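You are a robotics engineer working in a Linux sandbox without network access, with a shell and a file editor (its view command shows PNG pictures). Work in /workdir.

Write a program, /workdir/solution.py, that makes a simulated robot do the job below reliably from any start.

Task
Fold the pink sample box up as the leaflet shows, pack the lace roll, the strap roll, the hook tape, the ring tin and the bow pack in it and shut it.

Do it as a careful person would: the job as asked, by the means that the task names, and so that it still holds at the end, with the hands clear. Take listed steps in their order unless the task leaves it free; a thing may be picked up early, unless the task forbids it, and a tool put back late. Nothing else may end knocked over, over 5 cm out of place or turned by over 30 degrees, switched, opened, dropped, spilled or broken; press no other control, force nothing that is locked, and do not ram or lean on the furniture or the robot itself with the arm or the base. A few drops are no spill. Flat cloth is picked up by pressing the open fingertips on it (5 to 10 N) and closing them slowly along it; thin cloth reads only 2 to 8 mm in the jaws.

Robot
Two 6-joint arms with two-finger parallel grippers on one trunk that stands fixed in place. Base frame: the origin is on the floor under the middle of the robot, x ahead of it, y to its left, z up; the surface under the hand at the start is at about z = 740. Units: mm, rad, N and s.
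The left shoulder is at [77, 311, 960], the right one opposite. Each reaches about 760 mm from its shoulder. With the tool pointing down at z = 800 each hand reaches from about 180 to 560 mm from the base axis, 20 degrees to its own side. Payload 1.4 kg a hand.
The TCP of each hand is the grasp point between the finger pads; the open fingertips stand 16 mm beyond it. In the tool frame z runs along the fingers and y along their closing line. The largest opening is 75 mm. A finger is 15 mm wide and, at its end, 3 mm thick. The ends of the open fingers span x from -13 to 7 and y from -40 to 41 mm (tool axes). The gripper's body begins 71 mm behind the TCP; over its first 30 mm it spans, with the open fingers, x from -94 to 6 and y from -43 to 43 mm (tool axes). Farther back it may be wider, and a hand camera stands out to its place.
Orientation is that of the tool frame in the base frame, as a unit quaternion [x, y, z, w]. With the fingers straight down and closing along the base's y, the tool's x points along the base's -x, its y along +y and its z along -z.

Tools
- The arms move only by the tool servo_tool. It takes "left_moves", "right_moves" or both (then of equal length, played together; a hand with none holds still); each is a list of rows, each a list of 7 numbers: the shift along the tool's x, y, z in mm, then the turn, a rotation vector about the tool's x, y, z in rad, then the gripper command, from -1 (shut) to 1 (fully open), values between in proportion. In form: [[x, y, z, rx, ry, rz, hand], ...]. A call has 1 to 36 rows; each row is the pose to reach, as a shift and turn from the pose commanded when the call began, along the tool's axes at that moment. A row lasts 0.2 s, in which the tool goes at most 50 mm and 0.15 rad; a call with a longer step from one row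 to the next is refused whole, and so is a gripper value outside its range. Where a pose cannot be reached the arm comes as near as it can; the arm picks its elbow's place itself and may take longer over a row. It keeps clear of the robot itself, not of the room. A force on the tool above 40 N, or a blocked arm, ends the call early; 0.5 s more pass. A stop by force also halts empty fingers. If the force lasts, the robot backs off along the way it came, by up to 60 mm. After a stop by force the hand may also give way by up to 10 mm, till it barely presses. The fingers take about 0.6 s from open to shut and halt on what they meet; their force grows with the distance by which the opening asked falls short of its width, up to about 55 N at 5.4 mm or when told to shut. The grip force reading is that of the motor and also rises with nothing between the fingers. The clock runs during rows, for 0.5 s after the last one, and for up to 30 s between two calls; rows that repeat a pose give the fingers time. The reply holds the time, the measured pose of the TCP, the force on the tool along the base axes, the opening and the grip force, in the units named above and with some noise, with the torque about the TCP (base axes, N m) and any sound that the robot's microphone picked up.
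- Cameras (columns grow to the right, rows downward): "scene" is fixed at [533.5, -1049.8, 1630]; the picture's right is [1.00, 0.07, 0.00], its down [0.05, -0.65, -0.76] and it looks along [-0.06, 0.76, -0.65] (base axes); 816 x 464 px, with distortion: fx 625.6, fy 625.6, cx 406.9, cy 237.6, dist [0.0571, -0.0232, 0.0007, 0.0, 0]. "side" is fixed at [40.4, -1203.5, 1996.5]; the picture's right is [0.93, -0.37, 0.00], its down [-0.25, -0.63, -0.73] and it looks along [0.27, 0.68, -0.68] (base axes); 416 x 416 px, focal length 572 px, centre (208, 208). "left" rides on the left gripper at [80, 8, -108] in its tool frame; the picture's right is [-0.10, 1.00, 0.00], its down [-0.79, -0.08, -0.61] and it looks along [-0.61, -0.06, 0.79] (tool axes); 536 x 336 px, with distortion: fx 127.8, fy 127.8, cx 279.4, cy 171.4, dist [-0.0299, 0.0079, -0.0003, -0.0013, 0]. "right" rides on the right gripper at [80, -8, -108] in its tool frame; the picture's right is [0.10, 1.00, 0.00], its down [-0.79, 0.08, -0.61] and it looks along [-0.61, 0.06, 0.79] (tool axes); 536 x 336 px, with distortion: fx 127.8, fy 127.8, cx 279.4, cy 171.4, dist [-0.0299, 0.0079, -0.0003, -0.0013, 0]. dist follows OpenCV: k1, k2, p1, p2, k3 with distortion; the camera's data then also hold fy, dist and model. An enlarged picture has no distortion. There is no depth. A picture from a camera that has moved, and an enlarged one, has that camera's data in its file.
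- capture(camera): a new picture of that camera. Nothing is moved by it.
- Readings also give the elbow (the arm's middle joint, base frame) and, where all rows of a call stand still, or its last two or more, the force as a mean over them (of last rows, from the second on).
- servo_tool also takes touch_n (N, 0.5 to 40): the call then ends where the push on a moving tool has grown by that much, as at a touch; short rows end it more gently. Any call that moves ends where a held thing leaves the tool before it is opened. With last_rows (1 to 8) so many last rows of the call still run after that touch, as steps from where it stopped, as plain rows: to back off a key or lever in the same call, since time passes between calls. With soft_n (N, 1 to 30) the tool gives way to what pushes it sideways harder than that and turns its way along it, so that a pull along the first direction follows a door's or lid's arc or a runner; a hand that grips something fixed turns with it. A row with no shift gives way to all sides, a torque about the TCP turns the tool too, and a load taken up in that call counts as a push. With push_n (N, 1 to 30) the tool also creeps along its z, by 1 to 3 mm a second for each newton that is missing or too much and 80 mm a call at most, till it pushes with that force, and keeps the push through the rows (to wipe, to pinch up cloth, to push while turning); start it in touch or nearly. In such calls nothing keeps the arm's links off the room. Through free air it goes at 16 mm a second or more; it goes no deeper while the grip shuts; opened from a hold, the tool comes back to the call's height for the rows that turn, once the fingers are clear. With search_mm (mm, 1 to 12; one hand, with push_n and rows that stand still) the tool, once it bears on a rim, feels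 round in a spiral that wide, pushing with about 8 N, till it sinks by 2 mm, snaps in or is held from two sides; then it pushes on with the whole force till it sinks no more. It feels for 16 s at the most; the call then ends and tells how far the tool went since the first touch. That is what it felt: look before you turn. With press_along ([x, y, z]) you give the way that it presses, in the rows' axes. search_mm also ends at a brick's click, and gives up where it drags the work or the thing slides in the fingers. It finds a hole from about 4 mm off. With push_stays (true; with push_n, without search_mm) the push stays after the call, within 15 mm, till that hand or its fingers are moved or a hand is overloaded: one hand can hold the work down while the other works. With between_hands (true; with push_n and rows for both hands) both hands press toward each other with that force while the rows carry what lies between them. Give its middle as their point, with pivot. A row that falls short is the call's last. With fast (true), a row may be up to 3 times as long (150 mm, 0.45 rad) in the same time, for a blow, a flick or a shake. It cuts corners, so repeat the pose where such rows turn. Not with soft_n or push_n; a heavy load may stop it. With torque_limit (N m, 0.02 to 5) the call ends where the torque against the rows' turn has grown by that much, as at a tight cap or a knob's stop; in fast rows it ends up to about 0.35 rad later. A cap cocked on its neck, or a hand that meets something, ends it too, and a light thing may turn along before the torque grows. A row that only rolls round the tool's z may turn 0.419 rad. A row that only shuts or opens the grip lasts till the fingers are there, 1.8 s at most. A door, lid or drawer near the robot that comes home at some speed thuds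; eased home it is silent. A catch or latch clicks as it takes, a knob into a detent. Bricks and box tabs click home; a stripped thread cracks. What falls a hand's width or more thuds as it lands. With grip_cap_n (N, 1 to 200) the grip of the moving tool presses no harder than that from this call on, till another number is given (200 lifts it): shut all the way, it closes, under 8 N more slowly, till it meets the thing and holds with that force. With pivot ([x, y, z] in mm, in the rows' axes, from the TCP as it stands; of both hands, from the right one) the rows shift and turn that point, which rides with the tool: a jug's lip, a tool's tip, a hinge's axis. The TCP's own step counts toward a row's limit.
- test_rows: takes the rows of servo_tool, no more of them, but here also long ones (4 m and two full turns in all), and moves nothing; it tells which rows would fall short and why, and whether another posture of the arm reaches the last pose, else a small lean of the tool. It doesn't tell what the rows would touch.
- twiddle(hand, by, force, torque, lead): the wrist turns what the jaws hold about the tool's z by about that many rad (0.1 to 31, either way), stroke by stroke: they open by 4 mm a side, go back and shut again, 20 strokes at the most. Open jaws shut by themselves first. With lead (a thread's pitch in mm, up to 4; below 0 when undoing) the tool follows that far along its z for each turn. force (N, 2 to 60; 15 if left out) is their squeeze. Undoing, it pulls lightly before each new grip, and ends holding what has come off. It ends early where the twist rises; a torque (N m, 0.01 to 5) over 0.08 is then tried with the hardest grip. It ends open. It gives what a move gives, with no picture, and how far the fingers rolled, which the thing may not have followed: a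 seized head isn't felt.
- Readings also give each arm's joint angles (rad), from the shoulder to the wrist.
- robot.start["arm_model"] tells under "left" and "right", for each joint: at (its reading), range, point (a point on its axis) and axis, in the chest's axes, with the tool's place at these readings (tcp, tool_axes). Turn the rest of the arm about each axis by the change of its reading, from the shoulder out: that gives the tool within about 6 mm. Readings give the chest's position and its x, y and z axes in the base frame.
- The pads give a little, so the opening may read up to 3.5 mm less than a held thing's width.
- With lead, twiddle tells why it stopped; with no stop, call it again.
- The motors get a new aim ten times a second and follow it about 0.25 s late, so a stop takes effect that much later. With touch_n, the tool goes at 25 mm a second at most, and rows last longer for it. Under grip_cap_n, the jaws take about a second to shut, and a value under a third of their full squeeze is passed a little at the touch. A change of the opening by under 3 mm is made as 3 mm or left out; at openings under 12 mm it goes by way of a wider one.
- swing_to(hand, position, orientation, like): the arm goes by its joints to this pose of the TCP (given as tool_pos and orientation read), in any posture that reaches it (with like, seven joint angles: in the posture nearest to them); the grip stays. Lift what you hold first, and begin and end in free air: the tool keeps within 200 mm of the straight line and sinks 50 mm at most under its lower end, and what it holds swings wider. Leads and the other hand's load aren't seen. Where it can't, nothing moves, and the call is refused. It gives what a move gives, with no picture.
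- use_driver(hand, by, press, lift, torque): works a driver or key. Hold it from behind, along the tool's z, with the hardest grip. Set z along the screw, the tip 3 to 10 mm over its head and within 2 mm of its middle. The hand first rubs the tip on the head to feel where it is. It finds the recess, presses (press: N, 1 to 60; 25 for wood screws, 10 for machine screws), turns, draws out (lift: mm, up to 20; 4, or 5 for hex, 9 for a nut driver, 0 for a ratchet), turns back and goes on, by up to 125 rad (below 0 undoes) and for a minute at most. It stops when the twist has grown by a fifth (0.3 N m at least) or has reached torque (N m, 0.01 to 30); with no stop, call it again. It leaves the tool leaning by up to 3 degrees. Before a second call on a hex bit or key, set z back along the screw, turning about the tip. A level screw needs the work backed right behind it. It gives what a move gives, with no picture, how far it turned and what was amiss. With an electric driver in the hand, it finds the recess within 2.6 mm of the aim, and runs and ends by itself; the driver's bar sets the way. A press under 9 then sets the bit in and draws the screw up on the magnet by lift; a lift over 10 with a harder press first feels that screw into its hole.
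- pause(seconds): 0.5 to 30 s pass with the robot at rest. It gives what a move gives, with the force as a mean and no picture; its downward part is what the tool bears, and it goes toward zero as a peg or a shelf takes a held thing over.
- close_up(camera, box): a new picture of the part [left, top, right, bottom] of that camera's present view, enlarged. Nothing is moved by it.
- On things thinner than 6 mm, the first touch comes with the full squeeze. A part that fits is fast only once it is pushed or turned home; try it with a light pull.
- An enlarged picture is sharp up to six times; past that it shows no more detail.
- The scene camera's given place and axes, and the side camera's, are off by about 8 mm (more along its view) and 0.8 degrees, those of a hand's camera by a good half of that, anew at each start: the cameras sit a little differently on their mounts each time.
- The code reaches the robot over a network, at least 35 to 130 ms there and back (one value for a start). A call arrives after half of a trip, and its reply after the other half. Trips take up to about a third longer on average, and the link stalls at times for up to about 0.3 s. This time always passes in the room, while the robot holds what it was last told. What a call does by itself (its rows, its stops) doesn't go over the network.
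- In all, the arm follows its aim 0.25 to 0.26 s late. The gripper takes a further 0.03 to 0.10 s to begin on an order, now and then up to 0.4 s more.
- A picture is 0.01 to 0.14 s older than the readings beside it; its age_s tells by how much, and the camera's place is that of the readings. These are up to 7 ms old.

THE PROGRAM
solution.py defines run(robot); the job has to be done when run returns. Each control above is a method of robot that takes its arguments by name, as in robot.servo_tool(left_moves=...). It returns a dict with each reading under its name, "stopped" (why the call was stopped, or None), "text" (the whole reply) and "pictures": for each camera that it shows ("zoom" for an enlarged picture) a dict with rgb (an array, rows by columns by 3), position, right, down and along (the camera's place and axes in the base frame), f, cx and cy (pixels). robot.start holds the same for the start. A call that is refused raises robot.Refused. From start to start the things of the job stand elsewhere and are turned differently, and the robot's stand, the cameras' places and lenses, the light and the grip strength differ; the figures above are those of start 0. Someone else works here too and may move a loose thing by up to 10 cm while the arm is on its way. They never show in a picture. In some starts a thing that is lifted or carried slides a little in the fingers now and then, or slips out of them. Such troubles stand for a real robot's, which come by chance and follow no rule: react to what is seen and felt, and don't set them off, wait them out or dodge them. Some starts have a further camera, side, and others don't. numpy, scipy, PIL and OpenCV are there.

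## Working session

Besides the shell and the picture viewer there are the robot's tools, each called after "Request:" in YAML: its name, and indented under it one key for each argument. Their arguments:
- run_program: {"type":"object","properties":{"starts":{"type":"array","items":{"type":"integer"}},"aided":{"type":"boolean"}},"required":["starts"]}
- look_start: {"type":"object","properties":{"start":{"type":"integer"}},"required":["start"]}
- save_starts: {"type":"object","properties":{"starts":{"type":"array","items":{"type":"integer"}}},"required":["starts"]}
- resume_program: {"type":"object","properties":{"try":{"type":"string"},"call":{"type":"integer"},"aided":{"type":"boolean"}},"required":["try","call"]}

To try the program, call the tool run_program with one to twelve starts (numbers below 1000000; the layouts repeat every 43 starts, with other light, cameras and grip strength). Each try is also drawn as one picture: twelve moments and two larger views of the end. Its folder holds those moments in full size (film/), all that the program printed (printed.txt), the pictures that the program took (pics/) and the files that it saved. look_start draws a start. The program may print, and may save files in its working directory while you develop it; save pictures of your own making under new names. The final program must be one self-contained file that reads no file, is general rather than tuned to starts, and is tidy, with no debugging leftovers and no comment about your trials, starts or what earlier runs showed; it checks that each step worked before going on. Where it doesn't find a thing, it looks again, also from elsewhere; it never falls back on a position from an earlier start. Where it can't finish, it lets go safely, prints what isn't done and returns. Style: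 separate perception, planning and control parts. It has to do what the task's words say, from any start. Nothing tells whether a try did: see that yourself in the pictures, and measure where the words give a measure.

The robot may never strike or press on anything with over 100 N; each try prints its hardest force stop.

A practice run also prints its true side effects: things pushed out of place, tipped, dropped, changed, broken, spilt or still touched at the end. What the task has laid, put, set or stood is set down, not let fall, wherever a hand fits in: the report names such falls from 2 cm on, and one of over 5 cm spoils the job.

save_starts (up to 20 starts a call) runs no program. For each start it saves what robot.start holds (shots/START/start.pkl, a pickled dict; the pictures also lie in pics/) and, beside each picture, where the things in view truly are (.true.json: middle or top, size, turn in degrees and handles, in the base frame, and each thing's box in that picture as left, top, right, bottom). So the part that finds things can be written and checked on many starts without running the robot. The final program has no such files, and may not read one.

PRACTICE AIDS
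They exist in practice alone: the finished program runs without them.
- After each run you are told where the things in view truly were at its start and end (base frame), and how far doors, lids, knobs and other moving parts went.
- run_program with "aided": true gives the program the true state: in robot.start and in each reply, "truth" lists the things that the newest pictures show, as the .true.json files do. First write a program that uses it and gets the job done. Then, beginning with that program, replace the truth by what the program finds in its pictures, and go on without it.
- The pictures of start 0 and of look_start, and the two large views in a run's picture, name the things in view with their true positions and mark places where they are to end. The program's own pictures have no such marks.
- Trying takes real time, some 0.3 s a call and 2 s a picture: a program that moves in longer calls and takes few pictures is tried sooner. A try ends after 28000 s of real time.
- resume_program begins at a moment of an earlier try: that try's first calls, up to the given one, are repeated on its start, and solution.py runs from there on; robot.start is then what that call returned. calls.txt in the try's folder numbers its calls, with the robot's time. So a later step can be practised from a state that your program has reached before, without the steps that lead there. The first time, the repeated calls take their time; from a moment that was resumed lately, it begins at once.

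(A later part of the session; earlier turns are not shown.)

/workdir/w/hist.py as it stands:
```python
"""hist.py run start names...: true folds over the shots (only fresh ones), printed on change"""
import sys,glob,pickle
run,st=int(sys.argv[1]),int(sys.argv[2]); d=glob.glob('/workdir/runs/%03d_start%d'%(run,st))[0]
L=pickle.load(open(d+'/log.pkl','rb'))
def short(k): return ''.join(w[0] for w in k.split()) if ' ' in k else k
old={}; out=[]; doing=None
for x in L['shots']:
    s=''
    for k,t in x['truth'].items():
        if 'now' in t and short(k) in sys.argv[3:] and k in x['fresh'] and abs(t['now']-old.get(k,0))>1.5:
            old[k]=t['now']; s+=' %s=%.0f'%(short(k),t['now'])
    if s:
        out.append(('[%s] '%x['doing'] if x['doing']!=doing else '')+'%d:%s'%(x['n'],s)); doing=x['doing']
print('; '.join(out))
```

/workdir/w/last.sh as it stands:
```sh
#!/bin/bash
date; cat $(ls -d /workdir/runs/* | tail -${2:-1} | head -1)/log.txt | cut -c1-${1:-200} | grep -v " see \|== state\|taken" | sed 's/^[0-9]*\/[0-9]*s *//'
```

```bash
cd /workdir; cat w/practice.py; grep -n "== state\|^>\|^  >" runs/078_start0/log.txt | head -5; python3 w/lg.py 078 0 | tail -60 | cut -c1-220
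```

```text
# ---- practice scaffolding (logging only) ----
import pickle, time, base64, zlib, traceback
np.set_printoptions(precision=1, suppress=True, linewidth=200)
def short(k): return ''.join(w[0] for w in k.split()) if ' ' in k else k
ARMKEYS = 'adrift mount offsets flex eye cast bias commanded wanted passed play load opening goal reading q width'.split()
def state_of(job):
    e = job.eyes; r = job.room
    return copy.deepcopy(dict(arms=[{**{k: getattr(a, k) for k in ARMKEYS if hasattr(a, k)}, 'aim_': vars(a.aim)} for a in job.arms],
        cams=[{k: v for k, v in vars(e.cameras[a]).items() if k != 'arm'} for a in job.arms],
        carton=e.carton and (e.carton.place, e.carton.folds), spreads=e.spreads, outcomes=e.outcomes, clicks=job.rig.clicks,
        room={k: v for k, v in vars(r).items() if k != 'things'}, things=[(t.place, t.packed) for t in r.things], n=LOG['n'], time=LOG['time'], gauge=LOG['gauge']))
def restore(job, s):
    e = job.eyes; s = copy.deepcopy(s)
    for a, d, c in zip(job.arms, s['arms'], s['cams']):
        aim = d.pop('aim_'); vars(a).update(d); a.aim = Aim(None); vars(a.aim).update(aim); vars(e.cameras[a]).update(c, arm=a)
    e.carton = s['carton'] and Carton(*s['carton']); e.spreads, e.outcomes, job.rig.clicks = s['spreads'], s['outcomes'], s['clicks']
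    vars(job.room).update(s['room']); LOG['gauge'] = s.get('gauge', np.eye(4))
    for t, (p, k) in zip(job.room.things, s['things']): t.place, t.packed, t.seen = p, k, p is not None
LOG = dict(moves=[], n=0, truth={}, fresh=[], shots=[], states={}, job=None, time=0, old={}, gauge=np.eye(4))
def say(*a):
    if LOG.get('offline') or a[0] in ('FINISHED', 'FAILED'): print('%d/%ds' % (LOG['n'], LOG['time']), *a, flush=True)
    if not LOG.get('offline'): print('%d/%ds' % (LOG['n'], LOG['time']), *a, file=open('log.txt', 'a'), flush=True)
def flush():
    if LOG.get('offline'): return
    pickle.dump(dict(shots=LOG['shots'], states=LOG['states'], kin=[vars(a.kin) for a in LOG['job'].arms]), open('log.pkl', 'wb'))
def true_carton():
    T = LOG['truth']; b = T.get('pink sample box')
    return b and Carton(LOG['gauge'] @ level(*b['centre'][:2], 740, b['yaw'] * DEG), {k: t['now'] for k, t in T.items() if 'now' in t})
def wrap(cls, name):
    def deco(f):
        old = getattr(cls, name); setattr(cls, name, lambda *a, **k: f(old, *a, **k))
    return deco
@wrap(Rig, 'call')
def _(old, self, name, **k):
    r = old(self, name, **k); LOG['n'] += 1; LOG['time'] = r.get('time_s', LOG['time'])
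    if name == 'close_up':
        LOG['reply'] = r; LOG['fresh'] = [t['name'].replace('pink sample box ', '') for t in r.get('truth', [])]
        for t in r.get('truth', []): LOG['truth'][t['name'].replace('pink sample box ', '')] = t
    else:
        extra = [l for l in r['text'].split('\n') if not l.startswith(('left_', 'right_', 'time_s', 'chest', 'stops so', 'left joints', 'right joints'))]
        if extra: say('NOTE', extra)
    return r
@wrap(Eyes, 'shoot')
def _(old, self, arm, points=None, box=None):
    v = old(self, arm, points, box)
    if not LOG.get('offline'):
        p = dict(LOG['reply']['pictures']['zoom']); p['rgb'] = cv2.imencode('.png', p['rgb'])[1]
        LOG['shots'].append(dict(n=LOG['n'], side=arm.side, picture=p, state=state_of(LOG['job']), truth=dict(LOG['truth']), fresh=LOG['fresh'], doing=LOG['job'].doing))
        v.shot = LOG['shots'][-1]
    return v
def errors(c):
    t = true_carton()
    if not t: return ''
    bad = ' '.join('%s:%+.0f' % (short(k), c.folds[k] - t.folds[k]) for k in NAMES if k in LOG['fresh'] and abs(c.folds[k] - t.folds[k]) > 1.6)
    return 'err %s %.1f %s' % (c.place[:3, 3] - t.place[:3, 3], wrapped(yaw_of(c.place) - yaw_of(t.place)) / DEG, bad)
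@wrap(Eyes, 'track')
def _(old, self, view, drift):
    t0 = time.process_time(); ok = old(self, view, drift); f = self.fit; c = f.carton
    if hasattr(view, 'shot'): view.shot['drift'] = drift
    ch = ' '.join('%s=%.0f' % (short(k), v) for k, v in c.folds.items() if abs(v - LOG['old'].get(k, 0)) > 2.5)
    if ok: LOG['old'] = {k: v if abs(v - LOG['old'].get(k, 0)) > 2.5 else LOG['old'].get(k, 0) for k, v in c.folds.items()}
    say(' see', view.arm.side[0], '' if ok else 'BAD', '%.2f/%d/%.2f' % (f.share, f.support.sum(), f.stray), '(%d %d %d)' % (*c.place[:2, 3], yaw_of(c.place) / DEG), ch, '|', errors(c), '%.1fs' % (time.process_time() - t0))
    return ok
@wrap(Eyes, 'sight_blank')
def _(old, self, view):
    ok = old(self, view)
    if hasattr(view, 'shot'): view.shot['blank'] = True
    if ok and true_carton(): LOG['gauge'] = self.carton.place @ inverse(true_carton().place) @ LOG['gauge']
    say(' blank', view.arm.side[0], ok, ('miss %.1f' % self.calibration.miss[-1], len(self.calibration.sightings), len(self.calibration.places), str(self.carton.place[:3, 3])) if ok else '')
    return ok
def thing_error(t):
    T = LOG['truth'].get(t.name)
    if t.place is None or not T: return '%s -' % t.name
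    return '%s %s%s%s' % (t.name.split()[0], t.place[:2, 3] - apply(LOG['gauge'], T['centre'])[:2], '' if t.is_round else ' %.0f' % ((yaw_of(t.place) / DEG - T['yaw'] + 90) % 180 - 90), ' TILT %s' % T['tilt'] if T['tilt'] else '')
@wrap(Eyes, 'find_things')
def _(old, self, views, reach=None):
    things = [t for t in self.room.things if not t.seen]; m = old(self, views, reach); say(' things', '; '.join(thing_error(t) + ' %.2f' % t.score for t in things)); return m
@wrap(Eyes, 'find_room')
def _(old, self, views):
    ok = old(self, views); r = self.room; say(' room', ok, r.near_edge, np.array(r.ends), r.leaflet_foot, np.array(r.leaflet_span), [a.cast.round(2).tolist() for a in self.rig.arms]); return ok
@wrap(Eyes, 'spot')
def _(old, self, view, thing, reach=None):
    s, p = old(self, view, thing, reach)
    if reach and reach < 50:
        t = copy.copy(thing); t.place = p; say(' spot %.2f' % s, thing_error(t), 'moved', p[:2, 3] - thing.place[:2, 3])
        if hasattr(view, 'shot'): view.shot['spot'] = thing.name, reach
    return s, p
def describe(m):
    d = {**vars(getattr(m, 'roll', m)), **vars(m)}; d = {**(vars(d['grip']) if 'grip' in d else {}), **d}
    return '%s(%s %s)' % (type(m).__name__, m.arm.side[0], ' '.join('%s=%s' % (k, d[k]) for k in ('name', 'side', 'lean', 'along', 'spot', 'turn', 'tilt', 'first', 'follow') if k in d))
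for _name in 'raise_panel crease bend_back draw drag fold_ear lock_front crease_lid stand_lid shut_lid transfer'.split():
    @wrap(Skills, _name)
    def _(old, self, *a, _name=_name):
        say('>>', _name, ' '.join(describe(m) if hasattr(m, 'arm') else str(m) for m in a), 'cost %.1f' % LOG.get('cost', -1),
            *((a[0].place[:2, 3].round(), '->', a[1].place[:2, 3].round(), apply(inverse(self.carton.place), a[1].place[:3, 3])[:2].round()) if _name == 'transfer' else ()))
        try: return old(self, *a)
        except Trouble as t:
            say('TROUBLE', str(t)[:100]); [say('      ', m[2]) for m in LOG['moves'][-3:]]; raise
        finally: flush()
@wrap(Planner, 'meet')
def _(old, self, *a):
    r = old(self, *a); LOG['cost'] = r[0]; return r
@wrap(Planner, 'grasps')
def _(old, self, *a):
    r = old(self, *a); LOG['cost'] = r[0]; return r
@wrap(Planner, 'best_place')
def _(old, self, carton, *a):
    t0 = time.process_time(); cost = LOG.get('cost', -1); p, things = old(self, carton, *a)
    say('best_place from cost %.1f:' % cost, None if p is None else 'stay' if p is carton.place else (p[:2, 3], round(yaw_of(p) / DEG)), [t.name for t in things or []], '%.0fs' % (time.process_time() - t0)); return p, things
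@wrap(Planner, 'route')
def _(old, self, arm, *a):
    way, cost = old(self, arm, *a)
    if cost > 2.5: say('route', arm.side, 'cost %.1f' % cost)
    return way, cost
@wrap(Skills, 'stroke')
def _(old, self, grip, dip, squeeze, peak):
    n = LOG['n']; r = old(self, grip, dip, squeeze, peak)
    say('  stroke dip %d sq %.0f peak %.0f' % (dip, squeeze, peak), r, ' '.join(w for k, w, _ in LOG['moves'] if k > n and not w.startswith('7') ), 'true %.0f' % grip.rest(true_carton()) if true_carton() else '')
    return r
@wrap(Rig, 'move')
def _(old, self, paths, **k):
    try: return old(self, paths, **k)
    finally:
        for a in paths:
            P = inverse(LOG['job'].skills.carton.place)
            LOG['moves'] = LOG['moves'][-15:] + [(LOG['n'], '%.1f/%.0f' % (a.width, a.squeeze), '%d %s tip %s aim %s F %s ask %.0f w %.1f/%.0f' % (
                LOG['n'], a.side[0], apply(P @ a.true(), a.aim.tip).round(), apply(P @ a.aim.tool, a.aim.tip).round(), (P[:3, :3] @ a.force).round(), a.opening, a.width, a.squeeze))]
def mark(job):
    LOG['states'][LOG['n']] = state_of(job); say('== state:', job.doing)
@wrap(Job, 'arrange')
def _(old, self, *a):
    mark(self); return old(self, *a)
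@wrap(Job, 'pack')
def _(old, self, thing, *a):
    if not thing.packed: self.doing = thing.name + str(a); mark(self)
    return old(self, thing, *a)
class Stop(Exception): pass
RESUME = []
def main(job): job.run()
def run(robot):
    if RESUME:
        s = min((pickle.loads(zlib.decompress(base64.b64decode(r))) for r in RESUME), key=lambda s: sum(length(a['reading'][:3, 3] - robot.start[k + '_tool_pos']) for a, k in zip(s['arms'], SIDES)) + 5 * abs(s.get('time', 0) - robot.start['time_s']) * ('time' in s)); LOG['n'] = s['n']
        Camera.__init__, keep = lambda *a: None, Camera.__init__
        robot.start.setdefault('pictures', {}).update({k: robot.start['pictures'].get(k) for k in SIDES})
        job = Job(robot); Camera.__init__ = keep; restore(job, s); job.survey = lambda: None
        for a in job.arms: a.read(robot.start)
    else:
        job = Job(robot)
    LOG['job'] = job
    for t in robot.start.get('truth', []): LOG['truth'][t['name'].replace('pink sample box ', '')] = t
    try:
        main(job); say('FINISHED')
    except (Trouble, robot.Refused) as t:
        say('FAILED', job.doing, repr(t))
    except Stop: say("FINISHED", "stop")
    except Exception:
        traceback.print_exc(file=__import__('sys').stdout)
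    finally:
        mark(job); flush()
@wrap(Arm, 'nearest')
def _(old, self, aim):
    try: return old(self, aim)
    except Trouble:
        q = self.joints(aim.tool)[0]; say('REACH', (q - self.kin.within(q)).round(2).tolist(), q.round(2).tolist(), self.wanted.round(2).tolist(), aim.tool[:3, 3], [f.name for f in traceback.extract_stack()[-8:-1] if f.name not in ('_', '<lambda>')]); raise
30:67/116s == state: bending up the right side
40:105/186s == state: creasing the right side
60:176/307s == state: bending up the left side
82:236/393s == state: bending up the left side
88:255/423s == state: creasing the left side
302 >> fold_ear Roll(r right back ear -1 L-8 first=0) Hold(l L0 (-40, -110) T0 t0) cost 0.3.. {rbe=88 lfe=-8}
326 >> fold_ear Roll(l left front ear 1 L8 first=0) Hold(r L0 (40, 160) T270 t0) cost 0.3 {lbe=-7}. {lfe=79}
348 best_place from cost 10: (array([390., 40.]), 170) [] 23s
348 >> draw Clasp(l left side 1 L-20 A0) cost 0. { E5,-4,-0.4}
360 >> fold_ear Roll(l right front ear -1 L0 first=0) Hold(r L0 (-40, 160) T0 t0) cost 0.. {rfe=81}
385 >> fold_ear Roll(r left back ear 1 L0 first=0) Hold(l L0 (40, -150) T90 t0) cost 0.. {lbe=87}
408 >> raise_panel (l wall top 1 L0 A0) 20 100 cost 0. {wt=8} d3s15p100 66.0/15 56.7/7 =10; {wt=15} d3s16p100 65.0/11 53.9/7 =15; {wt=20 !lfe:+7} d2s18p100 65.0/16 50.7/7 44.4/15 =20; {wt=24 lbe=84 !lfe:+8} d2s19p100 64.
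458 best_place from cost 3.5: (array([390., 80.]), -170) [] 37s
458 >> draw Clasp(r right side 1 L0 A0) cost 0.1. {ls=86}
472 >> lock_front RollOver(l front wall 1 L0 A20) Hold(r L12 (20, 35) T300 t0) cost 2.8.. {fw=88 wt=77 iw=10 rfe=95 lfe=95}
497 NOTE ['stopped in row 1 (left hand): the held thing left the tool; the commanded pose is now the measured one']
498 NOTE ['stopped in row 1 (left hand): the held thing left the tool; the commanded pose is now the measured one'] {BAD fw=60 wt=65 iw=45 rs=90 rfe=85 lfe=85 E-37,-42,29.5 !fw:-28,iw:-42,lfe:-5 q0.25/35/0.14} {BAD fw=60
518 TROUBLE the box is not as expected
518 513 l tip [-16. -75. 6.] aim [-20. -72. 13.] F [-1. 1. 18.] ask 0 w 14.5/11
518 514 l tip [-19. -61. 11.] aim [-20. -63. 9.] F [ 4. -3. 1.] ask 28 w 26.8/3
518 515 l tip [-19. -61. 77.] aim [-20. -63. 76.] F [-0. 0. -1.] ask 28 w 26.7/2 {fw=52 wt=63 iw=49 !wt:+8,iw:-9,rfe:+11,lfe:+10} { !iw:-9,rfe:+9} { !wt:+8,iw:-10,rfe:+9,lfe:+9} {rfe=92 !wt:+8,iw:-10,rfe:+8,lfe:+9}
538 things lace [0.8 0.8] 0.62; strap [-0.4 -2.9] 0.51; hook [-0.6 -0.1] 0.30; ring [ 2.8 -1.9] 0.39; bow [ 0.6 -0.7] 1 0.66 { !wt:+8,iw:-10,rfe:+8,lfe:+9} { !wt:+7,iw:-11,rfe:+8,lfe:+8}
546 things hook [ 0.4 -0.1] 0.75; ring [ 3.3 -1.4] 0.69
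546 best_place from cost 3.6: (array([390., 80.]), -150) [] 17s
546 >> draw Clasp(l left side 1 L0 A0) cost 0.1 { !wt:+7,iw:-11,rfe:+8,lfe:+8} { !wt:+7,iw:-11,rfe:+8,lfe:+10}
558 >> lock_front RollOver(l front wall 1 L0 A-20) Hold(r L24 (0, 35) T300 t-25) cost 2.4 {rfe=98 lfe=98 !iw:-11,rfe:+14,lfe:+15} { !wt:+7,iw:-11,rfe:+14} {fw=18 iw=0 rfe=84 lfe=85 !fw:+18,wt:-14,iw:-77}
579 TROUBLE the wall has got away
579 576 r tip [-2. 34. 13.] aim [-3. 34. 15.] F [-0. -0. -1.] ask 0 w 0/39
579 577 r tip [-3. 31. 86.] aim [-3. 29. 85.] F [-3. -1. -2.] ask 0 w 0/39
579 578 r tip [356. 369. 214.] aim [359. 369. 214.] F [-0. 1. -0.] ask 75 w 75/0 {fw=13 wt=55 iw=-3 lfe=81 !iw:-60} { !iw:-60} { !iw:-60} { !iw:-60 q0.82/134/0.15}
599 things lace [ 0.8 -0.2] 0.61; strap [ 0.6 -2.9] 0.51; hook [ 0.4 -0.1] 0.29; ring [ 3.3 -1.4] 0.40; bow [0.4 0.1] 1 0.66 { !iw:-60} {lfe=78 !iw:-60}
607 things hook [ 0.4 -0.1] 0.74; ring [ 2.8 -0.9] 0.68
607 best_place from cost 2.7: stay [] 32s
607 >> lock_front RollOver(l front wall 1 L0 A0) Hold(r L12 (0, 35) T300 t-25) cost 2.7 {rfe=81 !iw:-60} {fw=10 !iw:-62} {fw=14 wt=66 iw=1 !fw:+14,wt:+16,iw:-57}
628 TROUBLE the wall has got away
628 625 r tip [-4. 35. 15.] aim [-3. 34. 15.] F [-5. -0. -3.] ask 0 w 0/39
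628 626 r tip [-4. 29. 85.] aim [-3. 29. 85.] F [-1. 1. -2.] ask 0 w 0/39
628 627 r tip [360. 343. 215.] aim [364. 342. 214.] F [-1. 1. 1.] ask 75 w 75/0 {wt=74 iw=8 !wt:+30,iw:-38} {fw=11 iw=12 !iw:-34} { !wt:+32,iw:-34} { !wt:+32,iw:-33}
648 things lace [1.8 0.8] 0.62; strap [ 0.6 -1.9] 0.51; hook [ 0.4 -0.1] 0.28; ring [ 2.8 -0.9] 0.38; bow [3.2 1. ] 3 0.65 { !wt:+32,iw:-33} { !wt:+32,iw:-33}
656 things hook [ 0.4 -1.1] 0.75; ring [ 3.3 -1.4] 0.68
656 best_place from cost 2.6: stay [] 37s
656 >> lock_front RollOver(l front wall 1 L0 A-20) Hold(r L24 (0, 35) T300 t-25) cost 2.6 { !iw:-33} { !wt:+32,iw:-33} { !fw:+9,wt:+33,iw:-35}
677 TROUBLE the wall has got away
677 674 r tip [-5. 31. 16.] aim [-3. 33. 15.] F [-5. 1. -3.] ask 0 w 0/42
677 675 r tip [-4. 28. 86.] aim [-3. 28. 85.] F [-1. -1. -1.] ask 0 w 0/42
677 676 r tip [362. 342. 216.] aim [365. 342. 215.] F [-1. 1. 1.] ask 75 w 75/0 { !wt:+30,iw:-34} {iw=16 !iw:-31} { !wt:+30,iw:-31} { !wt:+30,iw:-30}
697 things lace [0.8 0.8] 0.61; strap [ 0.6 -1.9] 0.52; hook [ 0.4 -1.1] 0.28; ring [ 3.3 -1.4] 0.39; bow [ 1.1 -0.2] 1 0.65 { !wt:+30,iw:-30} { !wt:+29,iw:-31}
705 things hook [ 0.4 -1.1] 0.74; ring [ 2.8 -0.9] 0.67
705 best_place from cost 2.7: stay [] 35s
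705 >> lock_front RollOver(l front wall 1 L0 A-20) Hold(r L24 (0, 35) T300 t-25) cost 2.7 { !iw:-30} { !wt:+30,iw:-30} {fw=17 wt=61 iw=0 !fw:+16,wt:+17,iw:-50}
725 TROUBLE the wall has got away
725 722 r tip [-5. 34. 14.] aim [-4. 33. 16.] F [-4. 0. -2.] ask 0 w 0/42
725 723 r tip [-6. 29. 84.] aim [-4. 28. 85.] F [ 2. -1. -3.] ask 0 w 0/42
725 724 r tip [358. 355. 216.] aim [361. 355. 215.] F [-0. 1. 1.] ask 75 w 75/0 {wt=67 iw=7 !fw:+7,wt:+24,iw:-41} {fw=14 wt=73 iw=16} { !wt:+29,iw:-32} { !wt:+30,iw:-31}
745 things lace [0.8 0.8] 0.62; strap [-0.4 -1.9] 0.52; hook [ 0.4 -1.1] 0.28; ring [ 2.8 -0.9] 0.38; bow [ 1.9 -0.4] 1 0.66 { !wt:+29,iw:-32} { !wt:+29,iw:-32}
753 things hook [ 0.4 -1.1] 0.75; ring [ 3.3 -1.4] 0.68
753 best_place from cost 2.7: stay [] 24s
753 >> lock_front RollOver(l front wall 1 L0 A0) Hold(r L24 (0, 35) T300 t-25) cost 2.7 { !iw:-31} {fw=11 !wt:+29,iw:-31} {fw=7 wt=69 !fw:+5,wt:+24,iw:-34}
775 TROUBLE the wall has got away
775 772 r tip [-6. 28. 88.] aim [-2. 28. 85.] F [ 3. -0. -1.] ask 0 w 0/39
775 773 r tip [-7. 29. 85.] aim [-2. 28. 85.] F [-1. -1. 0.] ask 0 w 0/39
775 774 r tip [356. 365. 217.] aim [359. 365. 215.] F [-1. 1. 0.] ask 75 w 75/0 {fw=13 !wt:+26,iw:-29} {iw=22} { !wt:+26,iw:-26} { !wt:+26,iw:-26}
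795 things lace [ 0.8 -0.2] 0.62; strap [-0.4 -1.9] 0.54; hook [ 0.4 -1.1] 0.27; ring [ 3.3 -1.4] 0.39; bow [0.7 1.5] 1 0.65 { !wt:+26,iw:-26} { !wt:+26,iw:-26}
803 things hook [ 0.4 -1.1] 0.75; ring [ 2.8 -1.9] 0.68
803 FAILED locking the front wall Trouble('it does not stay as it should')
```

```bash
cd /workdir; python3 w/hist.py 078 0 fw wt iw 2>&1 | tail -20 | cut -c1-600; sed -n '/^472/,/^519/p' runs/078_start0/log.txt | cut -c1-200; grep -n "" runs/078_start0/calls.txt | sed -n '485,518p' | cut -c1-160
```

```text
[bending up the wall top] 422: wt=10; 432: wt=16; 443: wt=20; 454: wt=25; [locking the front wall] 493: iw=12 wt=77 fw=86; 517: iw=87 wt=69; 526: iw=58 wt=55 fw=50; 579: iw=77 wt=75 fw=0; 587: iw=58 wt=55 fw=13; 628: wt=50 fw=-0; 636: iw=46 wt=43 fw=13; 677: iw=49 fw=1; 685: iw=47 fw=13; 725: iw=50 fw=1; 733: iw=48 fw=13; 775: iw=51 wt=45 fw=1; 783: iw=48 fw=13
472/879s  see r  0.99/116/0.00 (391 78 -170) ls=86 | err [ 0.7 -1.1  0.2] 0.3  0.0s
472/879s >> lock_front RollOver(l name=front wall side=1 lean=0 along=20) Hold(r lean=12 spot=(20, 35) turn=300 tilt=0) cost 2.8
474/885s  see r  0.99/119/0.01 (392 78 -170)  | err [ 1.4 -1.  -0. ] 0.1  0.0s
480/895s  see l  0.99/154/0.01 (390 78 -170)  | err [-0.1 -1.1 -0.9] 0.2  0.1s
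493/920s  see l  0.99/115/0.00 (390 80 -170) fw=88 wt=77 iw=10 rfe=95 lfe=95 | err [-0.3  0.6 -2.1] 0.3 fw:+2 iw:-2 rfe:+2 0.2s
497/925s NOTE ['stopped in row 1 (left hand): the held thing left the tool; the commanded pose is now the measured one']
498/926s NOTE ['stopped in row 1 (left hand): the held thing left the tool; the commanded pose is now the measured one']
517/966s  see l BAD 0.25/35/0.14 (352 47 -141) fw=60 wt=65 iw=45 rs=90 rfe=85 lfe=85 | err [-37.2 -41.7  -0.2] 29.5 fw:-28 wt:-4 iw:-42 rfe:-4 lfe:-5 0.5s
518/966s  see l BAD 0.35/43/0.23 (377 59 -148) fw=60 wt=65 iw=45 rfe=85 lfe=85 | err [-11.9 -29.6   0.1] 21.6 fw:-28 wt:-4 iw:-42 rfe:-4 lfe:-4 0.5s
518/966s TROUBLE the box is not as expected
518/966s        513 l tip [-16. -75.   6.] aim [-20. -72.  13.] F [-1.  1. 18.] ask 0 w 14.5/11
518/966s        514 l tip [-19. -61.  11.] aim [-20. -63.   9.] F [ 4. -3.  1.] ask 28 w 26.8/3
518/966s        515 l tip [-19. -61.  77.] aim [-20. -63.  76.] F [-0.  0. -1.] ask 28 w 26.7/2
526/976s  see l  0.97/145/0.02 (391 77 -170) fw=52 wt=63 iw=49 | err [-0.1 -0.2 -0.6] 0.2 wt:+8 iw:-9 rfe:+11 lfe:+10 0.5s
529/983s  see r  0.94/182/0.00 (393 77 -170)  | err [ 1.7 -0.5  0.4] -0.1 iw:-9 rfe:+9 0.1s
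538/992s  see l  0.96/140/0.00 (390 77 -170)  | err [-1.9 -0.4  0.3] -0.1 wt:+8 iw:-10 rfe:+9 lfe:+9 0.1s
538/992s  see r  0.95/171/0.01 (390 75 -170) rfe=92 | err [-1.6 -2.   0.7] -0.0 wt:+8 iw:-10 rfe:+8 lfe:+9 0.1s
538/992s  things lace [0.8 0.8] 0.62; strap [-0.4 -2.9] 0.51; hook [-0.6 -0.1] 0.30; ring [ 2.8 -1.9] 0.39; bow [ 0.6 -0.7] 1 0.66
546/997s  see l  1.00/101/0.00 (390 80 -170)  | err [-1.4  2.5 -0.2] 0.2 wt:+8 iw:-10 rfe:+8 ls:-2 lfe:+9 0.0s
546/997s  see r  0.89/133/0.01 (391 76 -170)  | err [-0.3 -1.4  0.4] 0.3 wt:+7 iw:-11 rfe:+8 lfe:+8 0.0s
546/997s  things hook [ 0.4 -0.1] 0.75; ring [ 3.3 -1.4] 0.69
546/997s == state: locking the front wall
546/997s best_place from cost 3.6: (array([390.,  80.]), -150) [] 17s
546/997s >> draw Clasp(l name=left side side=1 lean=0 along=0) cost 0.1
549/1021s  see l  0.94/58/0.01 (394 75 -170)  | err [ 2.1 -2.4 -0.3] -0.2 fw:+2 wt:+7 iw:-11 rfe:+8 lfe:+8 0.0s
558/1035s  see l  0.78/87/0.02 (388 80 -150)  | err [2.  1.1 0. ] 0.3 fw:+2 wt:+7 iw:-11 rfe:+8 lfe:+10 0.2s
558/1035s >> lock_front RollOver(l name=front wall side=1 lean=0 along=-20) Hold(r lean=24 spot=(0, 35) turn=300 tilt=-25) cost 2.4
561/1045s  see r  0.91/127/0.01 (387 80 -150) rfe=98 lfe=98 | err [ 2.   0.3 -0.1] -0.0 iw:-11 rfe:+14 lfe:+15 0.1s
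567/1056s  see l  0.97/107/0.01 (385 77 -150)  | err [-0.3 -2.  -0.1] -0.1 wt:+7 iw:-11 rfe:+14 0.1s
579/1076s  see l  0.94/154/0.01 (386 75 -150) fw=18 iw=0 rfe=84 lfe=85 | err [-1.  -3.   0.7] 0.2 fw:+18 wt:-14 iw:-77 ls:-2 lfe:+2 0.3s
579/1076s TROUBLE the wall has got away
579/1076s        576 r tip [-2. 34. 13.] aim [-3. 34. 15.] F [-0. -0. -1.] ask 0 w 0.0/39
579/1076s        577 r tip [-3. 31. 86.] aim [-3. 29. 85.] F [-3. -1. -2.] ask 0 w 0.0/39
579/1076s        578 r tip [356. 369. 214.] aim [359. 369. 214.] F [-0.  1. -0.] ask 75 w 75.0/0
587/1085s  see l  0.89/186/0.03 (394 62 -149) fw=13 wt=55 iw=-3 lfe=81 | err [-2.2  1.   0.4] -0.0 iw:-60 lfe:+3 lbe:-2 0.4s
590/1092s  see r  0.84/184/0.09 (396 60 -149)  | err [ 0.2 -0.1  0.5] -0.0 fw:-2 iw:-60 0.2s
599/1101s  see l  0.95/119/0.01 (395 61 -149)  | err [-0.5  0.4  0.2] -0.0 iw:-60 lfe:+2 0.0s
599/1101s  see r  0.82/134/0.15 (395 59 -149)  | err [-0.6 -1.8  0.1] -0.0 iw:-60 lfe:+2 0.2s
599/1101s  things lace [ 0.8 -0.2] 0.61; strap [ 0.6 -2.9] 0.51; hook [ 0.4 -0.1] 0.29; ring [ 3.3 -1.4] 0.40; bow [0.4 0.1] 1 0.66
607/1106s  see l  0.96/145/0.00 (396 63 -149)  | err [ 0.3  2.7 -0.5] -0.1 iw:-60 0.1s
607/1106s  see r  0.96/183/0.03 (396 60 -149) lfe=78 | err [-0.1 -1.1  0.3] 0.0 fw:-2 iw:-60 0.1s
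607/1106s  things hook [ 0.4 -0.1] 0.74; ring [ 2.8 -0.9] 0.68
607/1106s == state: locking the front wall
607/1106s best_place from cost 2.7: stay [] 32s
607/1106s >> lock_front RollOver(l name=front wall side=1 lean=0 along=0) Hold(r lean=12 spot=(0, 35) turn=300 tilt=-25) cost 2.7
610/1142s  see r  0.86/112/0.09 (397 61 -149) rfe=81 | err [0.7 0.6 0.4] -0.0 fw:-2 iw:-60 0.2s
616/1153s  see l  0.92/141/0.01 (395 59 -149) fw=10 | err [-1.4 -1.6  0.2] -0.1 fw:-4 wt:-2 iw:-62 0.1s
628/1176s  see l  0.95/143/0.02 (396 58 -149) fw=14 wt=66 iw=1 | err [-0.2 -2.4 -0.9] -0.2 fw:+14 wt:+16 iw:-57 0.3s
628/1176s TROUBLE the wall has got away
628/1176s        625 r tip [-4. 35. 15.] aim [-3. 34. 15.] F [-5. -0. -3.] ask 0 w 0.0/39
628/1176s        626 r tip [-4. 29. 85.] aim [-3. 29. 85.] F [-1.  1. -2.] ask 0 w 0.0/39
628/1176s        627 r tip [360. 343. 215.] aim [364. 342. 214.] F [-1.  1.  1.] ask 75 w 75.0/0
636/1186s  see l  0.98/144/0.02 (395 60 -149) wt=74 iw=8 | err [ 0.  -1.4 -0.6] -0.1 wt:+30 iw:-38 0.3s
639/1193s  see r  0.95/202/0.01 (395 61 -149) fw=11 iw=12 | err [ 0.5 -0.6  0.7] 0.2 fw:-2 iw:-34 lbe:-2 0.1s
648/1202s  see l  1.00/124/0.03 (396 62 -149)  | err [0.8 0.7 0.1] 0.3 fw:-2 wt:+32 iw:-34 0.1s
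648/1202s  see r  0.98/163/0.03 (395 60 -149)  | err [-0.3 -2.   0.2] 0.2 fw:-2 wt:+32 iw:-33 0.1s
648/1202s  things lace [1.8 0.8] 0.62; strap [ 0.6 -1.9] 0.51; hook [ 0.4 -0.1] 0.28; ring [ 2.8 -0.9] 0.38; bow [3.2 1. ] 3 0.65
656/1207s  see l  0.95/156/0.01 (394 62 -149)  | err [-0.6  0.7 -0.8] 0.1 fw:-2 wt:+32 iw:-33 0.1s
656/1207s  see r  0.98/190/0.01 (395 59 -149)  | err [ 0.3 -2.3  0.5] 0.3 fw:-2 wt:+32 iw:-33 0.1s
656/1207s  things hook [ 0.4 -1.1] 0.75; ring [ 3.3 -1.4] 0.68
656/1207s == state: locking the front wall
656/1207s best_place from cost 2.6: stay [] 37s
656/1207s >> lock_front RollOver(l name=front wall side=1 lean=0 along=-20) Hold(r lean=24 spot=(0, 35) turn=300 tilt=-25) cost 2.6
659/1243s  see r  0.98/142/0.00 (396 62 -149)  | err [0.7 0.8 0.2] 0.4 fw:-3 iw:-33 0.1s
665/1254s  see l  0.97/130/0.03 (395 59 -149)  | err [-0.4 -2.3 -0.2] 0.0 fw:-3 wt:+32 iw:-33 0.0s
677/1276s  see l  0.93/155/0.04 (394 59 -149)  | err [-0.4 -3.4  0. ] 0.2 fw:+9 wt:+33 iw:-35 0.3s
677/1276s TROUBLE the wall has got away
677/1276s        674 r tip [-5. 31. 16.] aim [-3. 33. 15.] F [-5.  1. -3.] ask 0 w 0.0/42
677/1276s        675 r tip [-4. 28. 86.] aim [-3. 28. 85.] F [-1. -1. -1.] ask 0 w 0.0/42
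677/1276s        676 r tip [362. 342. 216.] aim [365. 342. 215.] F [-1.  1.  1.] ask 75 w 75.0/0
685/1285s  see l  0.93/209/0.01 (387 70 -149)  | err [-1.8 -0.9  0.1] -0.2 wt:+30 iw:-34 0.4s
688/1292s  see r  0.96/205/0.01 (389 70 -149) iw=16 | err [ 0.1 -0.1  0.6] -0.0 fw:-2 iw:-31 rfe:+2 0.1s
697/1301s  see l  1.00/134/0.02 (388 71 -149)  | err [-0.4  0.5 -0. ] -0.1 fw:-2 wt:+30 iw:-31 0.1s
697/1301s  see r  0.95/168/0.02 (388 69 -149)  | err [-0.5 -1.4  0.3] -0.1 fw:-2 wt:+30 iw:-30 0.1s
697/1301s  things lace [0.8 0.8] 0.61; strap [ 0.6 -1.9] 0.52; hook [ 0.4 -1.1] 0.28; ring [ 3.3 -1.4] 0.39; bow [ 1.1 -0.2] 1 0.65
705/1306s  see l  0.94/161/0.01 (389 72 -149)  | err [-0.1  1.5 -0.7] 0.1 fw:-2 wt:+30 iw:-30 0.1s
705/1306s  see r  0.97/183/0.00 (388 69 -149)  | err [-0.6 -1.2  0.6] 0.2 fw:-3 wt:+29 iw:-31 0.1s
705/1306s  things hook [ 0.4 -1.1] 0.74; ring [ 2.8 -0.9] 0.67
705/1306s == state: locking the front wall
705/1306s best_place from cost 2.7: stay [] 35s
705/1306s >> lock_front RollOver(l name=front wall side=1 lean=0 along=-20) Hold(r lean=24 spot=(0, 35) turn=300 tilt=-25) cost 2.7
708/1343s  see r  0.97/136/0.00 (390 72 -149)  | err [0.8 1.2 0.2] 0.1 fw:-3 iw:-30 0.0s
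713/1352s  see l  0.96/129/0.01 (387 68 -149)  | err [-1.7 -2.2 -0.5] -0.2 fw:-3 wt:+30 iw:-30 0.0s
725/1375s  see l  0.96/164/0.02 (388 69 -149) fw=17 wt=61 iw=0 | err [ 0.6 -3.6  0. ] -0.1 fw:+16 wt:+17 iw:-50 0.3s
725/1375s TROUBLE the wall has got away
725/1375s        722 r tip [-5. 34. 14.] aim [-4. 33. 16.] F [-4.  0. -2.] ask 0 w 0.0/42
725/1375s        723 r tip [-6. 29. 84.] aim [-4. 28. 85.] F [ 2. -1. -3.] ask 0 w 0.0/42
725/1375s        724 r tip [358. 355. 216.] aim [361. 355. 215.] F [-0.  1.  1.] ask 75 w 75.0/0
733/1384s  see l  0.94/207/0.04 (382 76 -150) wt=67 iw=7 | err [-1.4 -2.1 -0.6] 0.4 fw:+7 wt:+24 iw:-41 lfe:+2 0.4s
736/1391s  see r  0.97/208/0.01 (383 78 -149) fw=14 wt=73 iw=16 | err [-0.3 -0.6  0.6] 0.6 ls:-2 0.1s
745/1400s  see l  1.00/143/0.02 (383 78 -150)  | err [-0.5  0.1 -0. ] 0.5 wt:+29 iw:-32 0.1s
745/1400s  see r  0.95/174/0.00 (383 76 -149)  | err [-0.9 -2.3  0.3] 0.6 wt:+30 iw:-31 ls:-2 0.1s
745/1400s  things lace [0.8 0.8] 0.62; strap [-0.4 -1.9] 0.52; hook [ 0.4 -1.1] 0.28; ring [ 2.8 -0.9] 0.38; bow [ 1.9 -0.4] 1 0.66
753/1405s  see l  0.97/166/0.01 (383 79 -149)  | err [-0.5  0.9 -0.8] 0.7 wt:+29 iw:-32 lfe:+2 0.1s
753/1405s  see r  0.98/177/0.00 (383 76 -149)  | err [-0.4 -2.3  0.4] 0.7 wt:+29 iw:-32 lfe:+2 0.1s
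753/1405s  things hook [ 0.4 -1.1] 0.75; ring [ 3.3 -1.4] 0.68
753/1405s == state: locking the front wall
753/1405s best_place from cost 2.7: stay [] 24s
753/1405s >> lock_front RollOver(l name=front wall side=1 lean=0 along=0) Hold(r lean=24 spot=(0, 35) turn=300 tilt=-25) cost 2.7
756/1436s  see r  0.99/141/0.00 (384 79 -149)  | err [0.8 0.4 0.5] 0.7 fw:-2 iw:-31 0.1s
762/1447s  see l  0.94/143/0.01 (383 75 -150) fw=11 | err [-0.1 -2.9 -0.2] 0.4 fw:-2 wt:+29 iw:-31 0.1s
775/1470s  see l  0.99/158/0.02 (383 76 -150) fw=7 wt=69 | err [ 0.6 -2.8 -0.2] -0.4 fw:+5 wt:+24 iw:-34 0.3s
775/1470s TROUBLE the wall has got away
775/1470s        772 r tip [-6. 28. 88.] aim [-2. 28. 85.] F [ 3. -0. -1.] ask 0 w 0.0/39
775/1470s        773 r tip [-7. 29. 85.] aim [-2. 28. 85.] F [-1. -1.  0.] ask 0 w 0.0/39
775/1470s        774 r tip [356. 365. 217.] aim [359. 365. 215.] F [-1.  1.  0.] ask 75 w 75.0/0
783/1479s  see l  0.94/209/0.02 (377 84 -150) fw=13 | err [-1.9 -1.  -0.2] 0.4 wt:+26 iw:-29 lfe:+2 0.4s
786/1486s  see r  0.96/207/0.01 (379 85 -149) iw=22 | err [-0.8  0.1  1. ] 0.7  0.1s
795/1494s  see l  0.96/140/0.04 (379 86 -150)  | err [-0.4  0.4 -0.1] 0.5 wt:+26 iw:-26 0.1s
795/1494s  see r  0.94/174/0.00 (378 83 -149)  | err [-1.2 -1.8  0.3] 0.6 fw:-2 wt:+26 iw:-26 0.1s
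795/1494s  things lace [ 0.8 -0.2] 0.62; strap [-0.4 -1.9] 0.54; hook [ 0.4 -1.1] 0.27; ring [ 3.3 -1.4] 0.39; bow [0.7 1.5] 1 0.65
803/1499s  see l  0.96/170/0.01 (379 87 -149)  | err [-0.6  1.6 -0.9] 0.7 fw:-2 wt:+26 iw:-26 0.1s
803/1499s  see r  0.98/161/0.01 (379 83 -149)  | err [-0.8 -2.   0.5] 0.7 fw:-2 wt:+26 iw:-26 0.1s
803/1499s  things hook [ 0.4 -1.1] 0.75; ring [ 2.8 -1.9] 0.68
803/1499s FAILED locking the front wall Trouble('it does not stay as it should')
803/1499s == state: locking the front wall
485:485 907.2 s servo_tool
486:486 909.2 s servo_tool
487:487 911.0 s servo_tool
488:488 912.1 s servo_tool
489:489 913.9 s servo_tool
490:490 915.0 s servo_tool
491:491 916.2 s servo_tool
492:492 920.8 s servo_tool
493:493 920.9 s close_up
494:494 922.1 s servo_tool
495:495 923.0 s servo_tool
496:496 923.9 s servo_tool
497:497 925.1 s servo_tool
498:498 926.1 s servo_tool
499:499 926.9 s servo_tool
500:500 928.1 s servo_tool
501:501 929.8 s servo_tool
502:502 931.9 s servo_tool
503:503 934.5 s servo_tool
504:504 937.6 s servo_tool
505:505 939.8 s servo_tool
506:506 942.3 s servo_tool
507:507 945.5 s servo_tool
508:508 947.6 s servo_tool
509:509 950.2 s servo_tool
510:510 953.3 s servo_tool
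511:511 955.5 s servo_tool
512:512 958.5 s servo_tool
513:513 961.7 s servo_tool
514:514 964.4 s servo_tool
515:515 965.9 s servo_tool
516:516 966.7 s swing_to
517:517 966.7 s close_up
518:518 967.3 s close_up
```

```bash
cd /workdir; python3 w/lg.py 078 6 | sed -n '/lock_front/,$p' | head -24 | cut -c1-260; python3 w/hist.py 078 6 fw wt iw 2>&1 | tail -20 | cut -c1-600
```

```text
471 >> lock_front RollOver(l front wall 1 L0 A0) Hold(r L12 (0, 35) T300 t0) cost 2.8.. {fw=88 wt=74 iw=10 rfe=95 lfe=95 !wt:+12,iw:-9}
507 NOTE ['stopped in row 2 (left hand): the force on the tool passed its limit at 227 N (the readings are from after the stop); the commanded pose is now the measured one']
507 TROUBLE a move fell short: stopped in row 2 (left hand): the force on the tool passed its limit at 227 N (th
507 505 l tip [ 1. -66. 36.] aim [ 1. -65. 34.] F [-1. 0. -0.] ask 0 w 8.6/29
507 506 l tip [ 1. -74. 33.] aim [ 1. -73. 14.] F [ 1. 0. 30.] ask 0 w 8.6/30
507 507 l tip [ 8. -82. 5.] aim [ 8. -82. 5.] F [ 2. -0. 1.] ask 28 w 27.5/0 {fw=54 wt=64 iw=50 rs=87 !wt:+11,iw:-14,rfe:+10,lfe:+10} {rfe=103 !wt:+11,iw:-13,rfe:+18} { !wt:+11,iw:-13,rfe:+18} { !wt:+11,iw:-14,rfe:+18}
528 things lace [-0.3 2.9] 0.55; strap [ 0.7 -1.7] 0.90; hook [1.2 1.8] 0.45; ring [3.3 0.3] 0.70; bow [2.6 3.1] 0 0.84
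528 best_place from cost 10: (array([370., 40.]), -160) [] 19s
528 >> draw Clasp(l right side -1 L0 A0) cost 0.1 { !wt:+11,iw:-13,rfe:+18,lfe:+11} { !wt:+11,iw:-13,rfe:+18,lfe:+11}
540 >> lock_front RollOver(l front wall 1 L16 A20) Hold(r L-24 (20, 35) T30 t-25) cost 3.7 { !wt:+12,iw:-13,rfe:+19} { !wt:+12,iw:-13,rfe:+19} {fw=6 wt=123 iw=10 rfe=85 !fw:+6,wt:+59,iw:-68,lfe:+15}
560 TROUBLE the wall has got away
560 557 r tip [20. 33. 15.] aim [19. 33. 14.] F [-3. -1. -3.] ask 0 w 0/42
560 558 r tip [17. 29. 85.] aim [17. 29. 85.] F [-5. 0. -2.] ask 0 w 0/41
560 559 r tip [270. 387. 214.] aim [270. 388. 213.] F [-1. 0. 1.] ask 75 w 75.1/0 {fw=15 wt=113 iw=3 rbe=84 lfe=92 !wt:+59,iw:-62,lfe:+11} {fw=19 lfe=89 !wt:+58,iw:-60} { !wt:+57,iw:-61,lfe:+8} {wt=107 iw=-1 !wt:+52,iw:-66,lfe:+8}
581 things lace [-0.3 2.9] 0.55; strap [ 0.7 -1.7] 0.90; hook [2.2 1.8] 0.46; ring [ 3.8 -0.2] 0.70; bow [2.4 2.9] 0 0.83
581 best_place from cost 10: (array([390., 40.]), -160) [] 26s
581 >> draw Clasp(l left side 1 L-10 A0) cost 0.2 {rfe=81 lfe=82 !wt:+54,iw:-64} { !wt:+54,iw:-64}
593 >> lock_front RollOver(l front wall 1 L8 A20) Hold(r L-24 (20, 35) T30 t-25) cost 3.6 {wt=111 iw=3 !iw:-62} { !wt:+56,iw:-62} {fw=9 wt=71 !fw:+8,iw:-84}
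613 TROUBLE the wall has got away
613 610 r tip [22. 34. 13.] aim [20. 34. 14.] F [-2. -0. -3.] ask 0 w 0/38
613 611 r tip [18. 30. 85.] aim [18. 29. 84.] F [ 0. -0. -1.] ask 0 w 0/39
613 612 r tip [286. 382. 214.] aim [284. 383. 213.] F [-3. 2. 2.] ask 75 w 75.1/0 {fw=6 wt=43 !fw:-7,wt:-11,iw:-62} { !fw:-5,iw:-62} {fw=11 wt=47 iw=6 !wt:-7,iw:-59} { !wt:-7,iw:-59 q0.79/163/0.14}
633 things lace [-0.3 3.9] 0.54; strap [ 0.7 -1.7] 0.91; hook [2.2 0.8] 0.47; ring [4.3 0.3] 0.70; bow [3.2 2.7] 0 0.83
633 best_place from cost 3.4: (array([370., 40.]), 180) [] 36s
[bending up the wall top] 449: wt=9; 457: wt=15; 467: wt=20; [locking the front wall] 493: iw=19 wt=62 fw=91; 516: iw=64 wt=53 fw=53; 560: iw=78 wt=65 fw=0; 569: iw=65 wt=54 fw=19; 613: iw=85 wt=69 fw=1; 621: iw=65 wt=54 fw=14; 733: fw=3; 745: iw=77 wt=57 fw=0; 753: iw=65 wt=54 fw=13
```

```bash
cd /workdir; for d in runs/07[0-8]_start* runs/06[0-9]_start*; do n=$(grep -c ">> lock_front" $d/log.txt 2>/dev/null); if [ "$n" != "0" ] && [ -n "$n" ]; then echo "$d: $(grep -A14 -m1 '>> lock_front' $d/log.txt | grep -v 'see\|things\|== state' | sed 's/the commanded pose.*//; s/stopped in row . (\(.\).* hand): the held thing left the tool/slip/; s/NOTE//; s/name=front wall//; s/\/[0-9]*s//' | cut -c1-130 | tr '\n' '|' | cut -c1-420)"; fi; done
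```

```text
runs/070_start8: 414 >> lock_front RollOver(r  side=-1 lean=-8 along=0) Hold(l lean=12 spot=(-20, 35) turn=240 tilt=0) cost 2.7|445  ['heard: click, click']|457 >> raise_panel Straddle(l name=right lid wing side=1 lean=12 along=0) 55 128 cost 0.8|471   stroke dip 3 sq 15 peak 128 None 59.8/10 27.5/0 true 1|481   stroke dip 3 sq 16 peak 128 None 54.3/13 32.3/0 true 15|
runs/078_start0: 472 >> lock_front RollOver(l  side=1 lean=0 along=20) Hold(r lean=12 spot=(20, 35) turn=300 tilt=0) cost 2.8|497  ['slip; |498  ['slip; |518 TROUBLE the box is not as expected|518        513 l tip [-16. -75.   6.] aim [-20. -72.  13.] F [-1.  1. 18.] ask 0 w 14.5/11|518        514 l tip [-19. -61.  11.] aim [-20. -63.   9.] F [ 4. -3.  1.] ask 28 w 26.8/3|518        515 l tip [-19. -61.  77.] aim [-20. -63.  76.] F [
runs/078_start1: 491 >> lock_front RollOver(l  side=1 lean=0 along=20) Hold(r lean=12 spot=(20, 35) turn=300 tilt=0) cost 2.7|523  ['heard: click, click']|535 best_place from cost 3.0: stay [] 18s|535 >> lock_front RollOver(l  side=1 lean=-8 along=-20) Hold(r lean=12 spot=(0, 20) turn=330 tilt=-25) cost 3.0|567  ['stopped in row 2 (left hand): the force on the tool passed its limit at 94 N (the readings are from after the stop); |567
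runs/078_start3: 447 >> lock_front RollOver(l  side=1 lean=-8 along=20) Hold(r lean=12 spot=(0, 35) turn=300 tilt=0) cost 3.0|478  ['heard: click, click']|490 best_place from cost 3.5: (array([390.,  80.]), 180) [] 16s|490 >> draw Clasp(l name=right side side=-1 lean=0 along=0) cost 0.1|501 >> lock_front RollOver(l  side=1 lean=0 along=0) Hold(r lean=12 spot=(0, 35) turn=300 tilt=0) cost 2.3|
runs/078_start4: 517 >> lock_front RollOver(l  side=1 lean=0 along=0) Hold(r lean=12 spot=(20, 35) turn=300 tilt=0) cost 2.4|546  ['heard: click, click']|558 best_place from cost 13.6: (array([470.,  40.]), 140) [] 10s|558 >> draw Clasp(l  side=1 lean=-10 along=0) cost 0.0|571 >> raise_panel Straddle(r name=left lid wing side=-1 lean=0 along=0) 55 128 cost 0.0|
runs/078_start6: 471 >> lock_front RollOver(l  side=1 lean=0 along=0) Hold(r lean=12 spot=(0, 35) turn=300 tilt=0) cost 2.8|507  ['stopped in row 2 (left hand): the force on the tool passed its limit at 227 N (the readings are from after the stop); |507 TROUBLE a move fell short: stopped in row 2 (left hand): the force on the tool passed its limit at 227 N (th|507        505 l tip [  1. -66.  36.] aim [  1. -65.  34.] F [-1.  0. -0.]
runs/061_start0: 399 >> lock_front RollOver(l  side=1 lean=0 along=0) Hold(r lean=12 spot=(20, 35) turn=330 tilt=0) cost 1.7|415 route right cost 22.9|423 TROUBLE the inner wall has not gone home|423        421 l tip [  1. -62.  45.] aim [  0. -62.  12.] F [ 3. -2. 21.] ask 23 w 22.6/0|423        422 l tip [  1. -62.  45.] aim [  0. -62.   8.] F [-3. -1. 19.] ask 23 w 22.6/0|423        423 l tip [  1. -59.  46.] aim [  0. -70.  10.] 
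runs/061_start3: 386 >> lock_front RollOver(l  side=1 lean=0 along=0) Hold(r lean=12 spot=(0, 35) turn=330 tilt=0) cost 1.9|411 TROUBLE the inner wall has not gone home|411        409 l tip [  1. -67.  44.] aim [ -0. -62.  12.] F [ 1. -3. 19.] ask 23 w 22.4/0|411        410 l tip [  1. -66.  44.] aim [ -0. -62.   8.] F [ 2. -3. 18.] ask 23 w 22.4/0|411        411 l tip [ -1. -67.  45.] aim [ -0. -70.  10.] F [ 0. -0. 15.] ask 0 w 0.0
runs/061_start5: 457 >> lock_front RollOver(l  side=1 lean=0 along=0) Hold(r lean=12 spot=(20, 35) turn=330 tilt=0) cost 2.0|478  ['slip; |478 TROUBLE a move fell short: slip; |478        476 l tip [  0. -52.  43.] aim [ -0. -57.  47.] F [ 3. -1.  7.] ask 44 w 44.8/2|478        477 l tip [ -0. -60.  37.] aim [ -0. -59.  41.] F [-3.  0.  8.] ask 28 w 35.8/7|478        478 l tip [  2. -78.  17.] aim [  2. -78.  17.] F [-0. -0.  0.] ask
runs/061_start8: 414 >> lock_front RollOver(r  side=-1 lean=0 along=-20) Hold(l lean=24 spot=(-20, 35) turn=240 tilt=0) cost 1.6|438 TROUBLE the inner wall has not gone home|438        436 r tip [ 10. -74.   6.] aim [ 20. -62.  12.] F [-3. -1.  3.] ask 23 w 23.8/0|438        437 r tip [ 16. -66.   6.] aim [ 20. -62.   8.] F [3. 0. 1.] ask 23 w 23.8/0|438        438 r tip [ 15. -71.   7.] aim [ 20. -70.  10.] F [ 0.  0. -1.] ask 0 w 0
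runs/068_start8: 414 >> lock_front RollOver(r  side=-1 lean=-8 along=0) Hold(l lean=12 spot=(-20, 35) turn=240 tilt=0) cost 2.7|426  aim [33 63] read [40 63] cam [38 63] F [-0.1 -3.4] w50/0 fw=92 wt=58 iw=13 rs=80 rfe=107 rbe=86 ls=82 lfe=102 lbe=87 box=(351|428  aim [35 56] read [41 61] cam [39 60] F [-0.  -6.4] w51/2 wt=59 iw=14 rfe=108 lfe=103|430  aim [36 53] read [42 58] cam [38 57] F [ 0.2 -7.2] w45/2 wt=63 iw=15 rfe=109 ls=84|
```

```bash
cd /workdir; cat w/tks_out.txt | cut -c1-260 | head -20; cat w/tks.sh; cat w/ed.py; ls w/z*.py w/y*.py w/x*.py; cat w/z1.py | head -50
```

```text
export OMP_NUM_THREADS=1
cd /workdir; r=${1:-78}
python3 w/tk.py $r ${2:-0,1,2,3} > w/o1.txt 2>&1 &
python3 w/tk.py $r ${3:-4,5,6,7} > w/o2.txt 2>&1; wait; cut -c1-${4:-900} w/o1.txt w/o2.txt
def sub(path, old, new, count=1):
    path='/workdir/'+path; s=open(path).read(); assert old in s, (path, old); open(path,'w').write(s.replace(old,new,count))
def cut(path, a, b, new):
    path='/workdir/'+path; s=open(path).read(); i=s.index(a); j=s.index(b,i) if b else len(s); open(path,'w').write(s[:i]+new+s[j:])
w/x1.py
w/x2.py
w/x3.py
w/y1.py
w/y2.py
w/z1.py
w/z2.py
w/z3.py
w/z4.py
w/z5.py

def snap(tag, half=70):
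    """True folds, and a picture from the scene camera."""
    rig = LOG['job'].rig
    p = rig.robot.start['pictures'].get('scene') if rig.robot.start['pictures'].get('scene') else None
    cam = LOG.setdefault('scene', None) or rig.call('capture', camera='scene')['pictures']['scene']; LOG['scene'] = cam
    c = apply(LOG['job'].carton.place, [0, -90, 30]) - np.array(cam['position'])
    u = cam['cx'] + cam['f'] * (c @ np.array(cam['right'])) / (c @ np.array(cam['along'])); v = cam['cy'] + cam['f'] * (c @ np.array(cam['down'])) / (c @ np.array(cam['along']))
    r = rig.call('close_up', camera='scene', box=[int(u - half), int(v - half * 0.7), int(u + half), int(v + half * 0.7)])
    t = true_carton()
    say('     snap', tag, ' '.join('%s=%.0f' % (short(k), t.folds[k]) for k in NAMES if abs(t.folds[k]) > 1), 'box', t.place[:2, 3], '%.1f' % (yaw_of(t.place) / DEG))
def main(job):
    sk, rig = job.skills, job.rig
    steps = job.front_steps()[-1:]
    roll, hold = job.arrange(steps, 0); arm = roll.arm
    say(describe(roll), describe(hold))
    sk.hold_down(hold)
    carton = sk.approach(arm, lambda carton: shifted_aim(roll.aim(carton, roll.LIFT[0]), 8 * Z), 0.8)
    VERBOSE[0] = 1
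    for step in roll.LIFT + roll.ROLL[:1]:
        rig.move({arm: [roll.aim(carton, step)]}, step=8); snap(str(step))
    VERBOSE[0] = 0
    sk.rise(hold.arm); snap('risen'); sk.park(hold.arm); snap('parked')
    VERBOSE[0] = 1
    for step in roll.ROLL[1:]:
        rig.move({arm: [roll.aim(carton, step)]}, step=8); snap(str(step))
```

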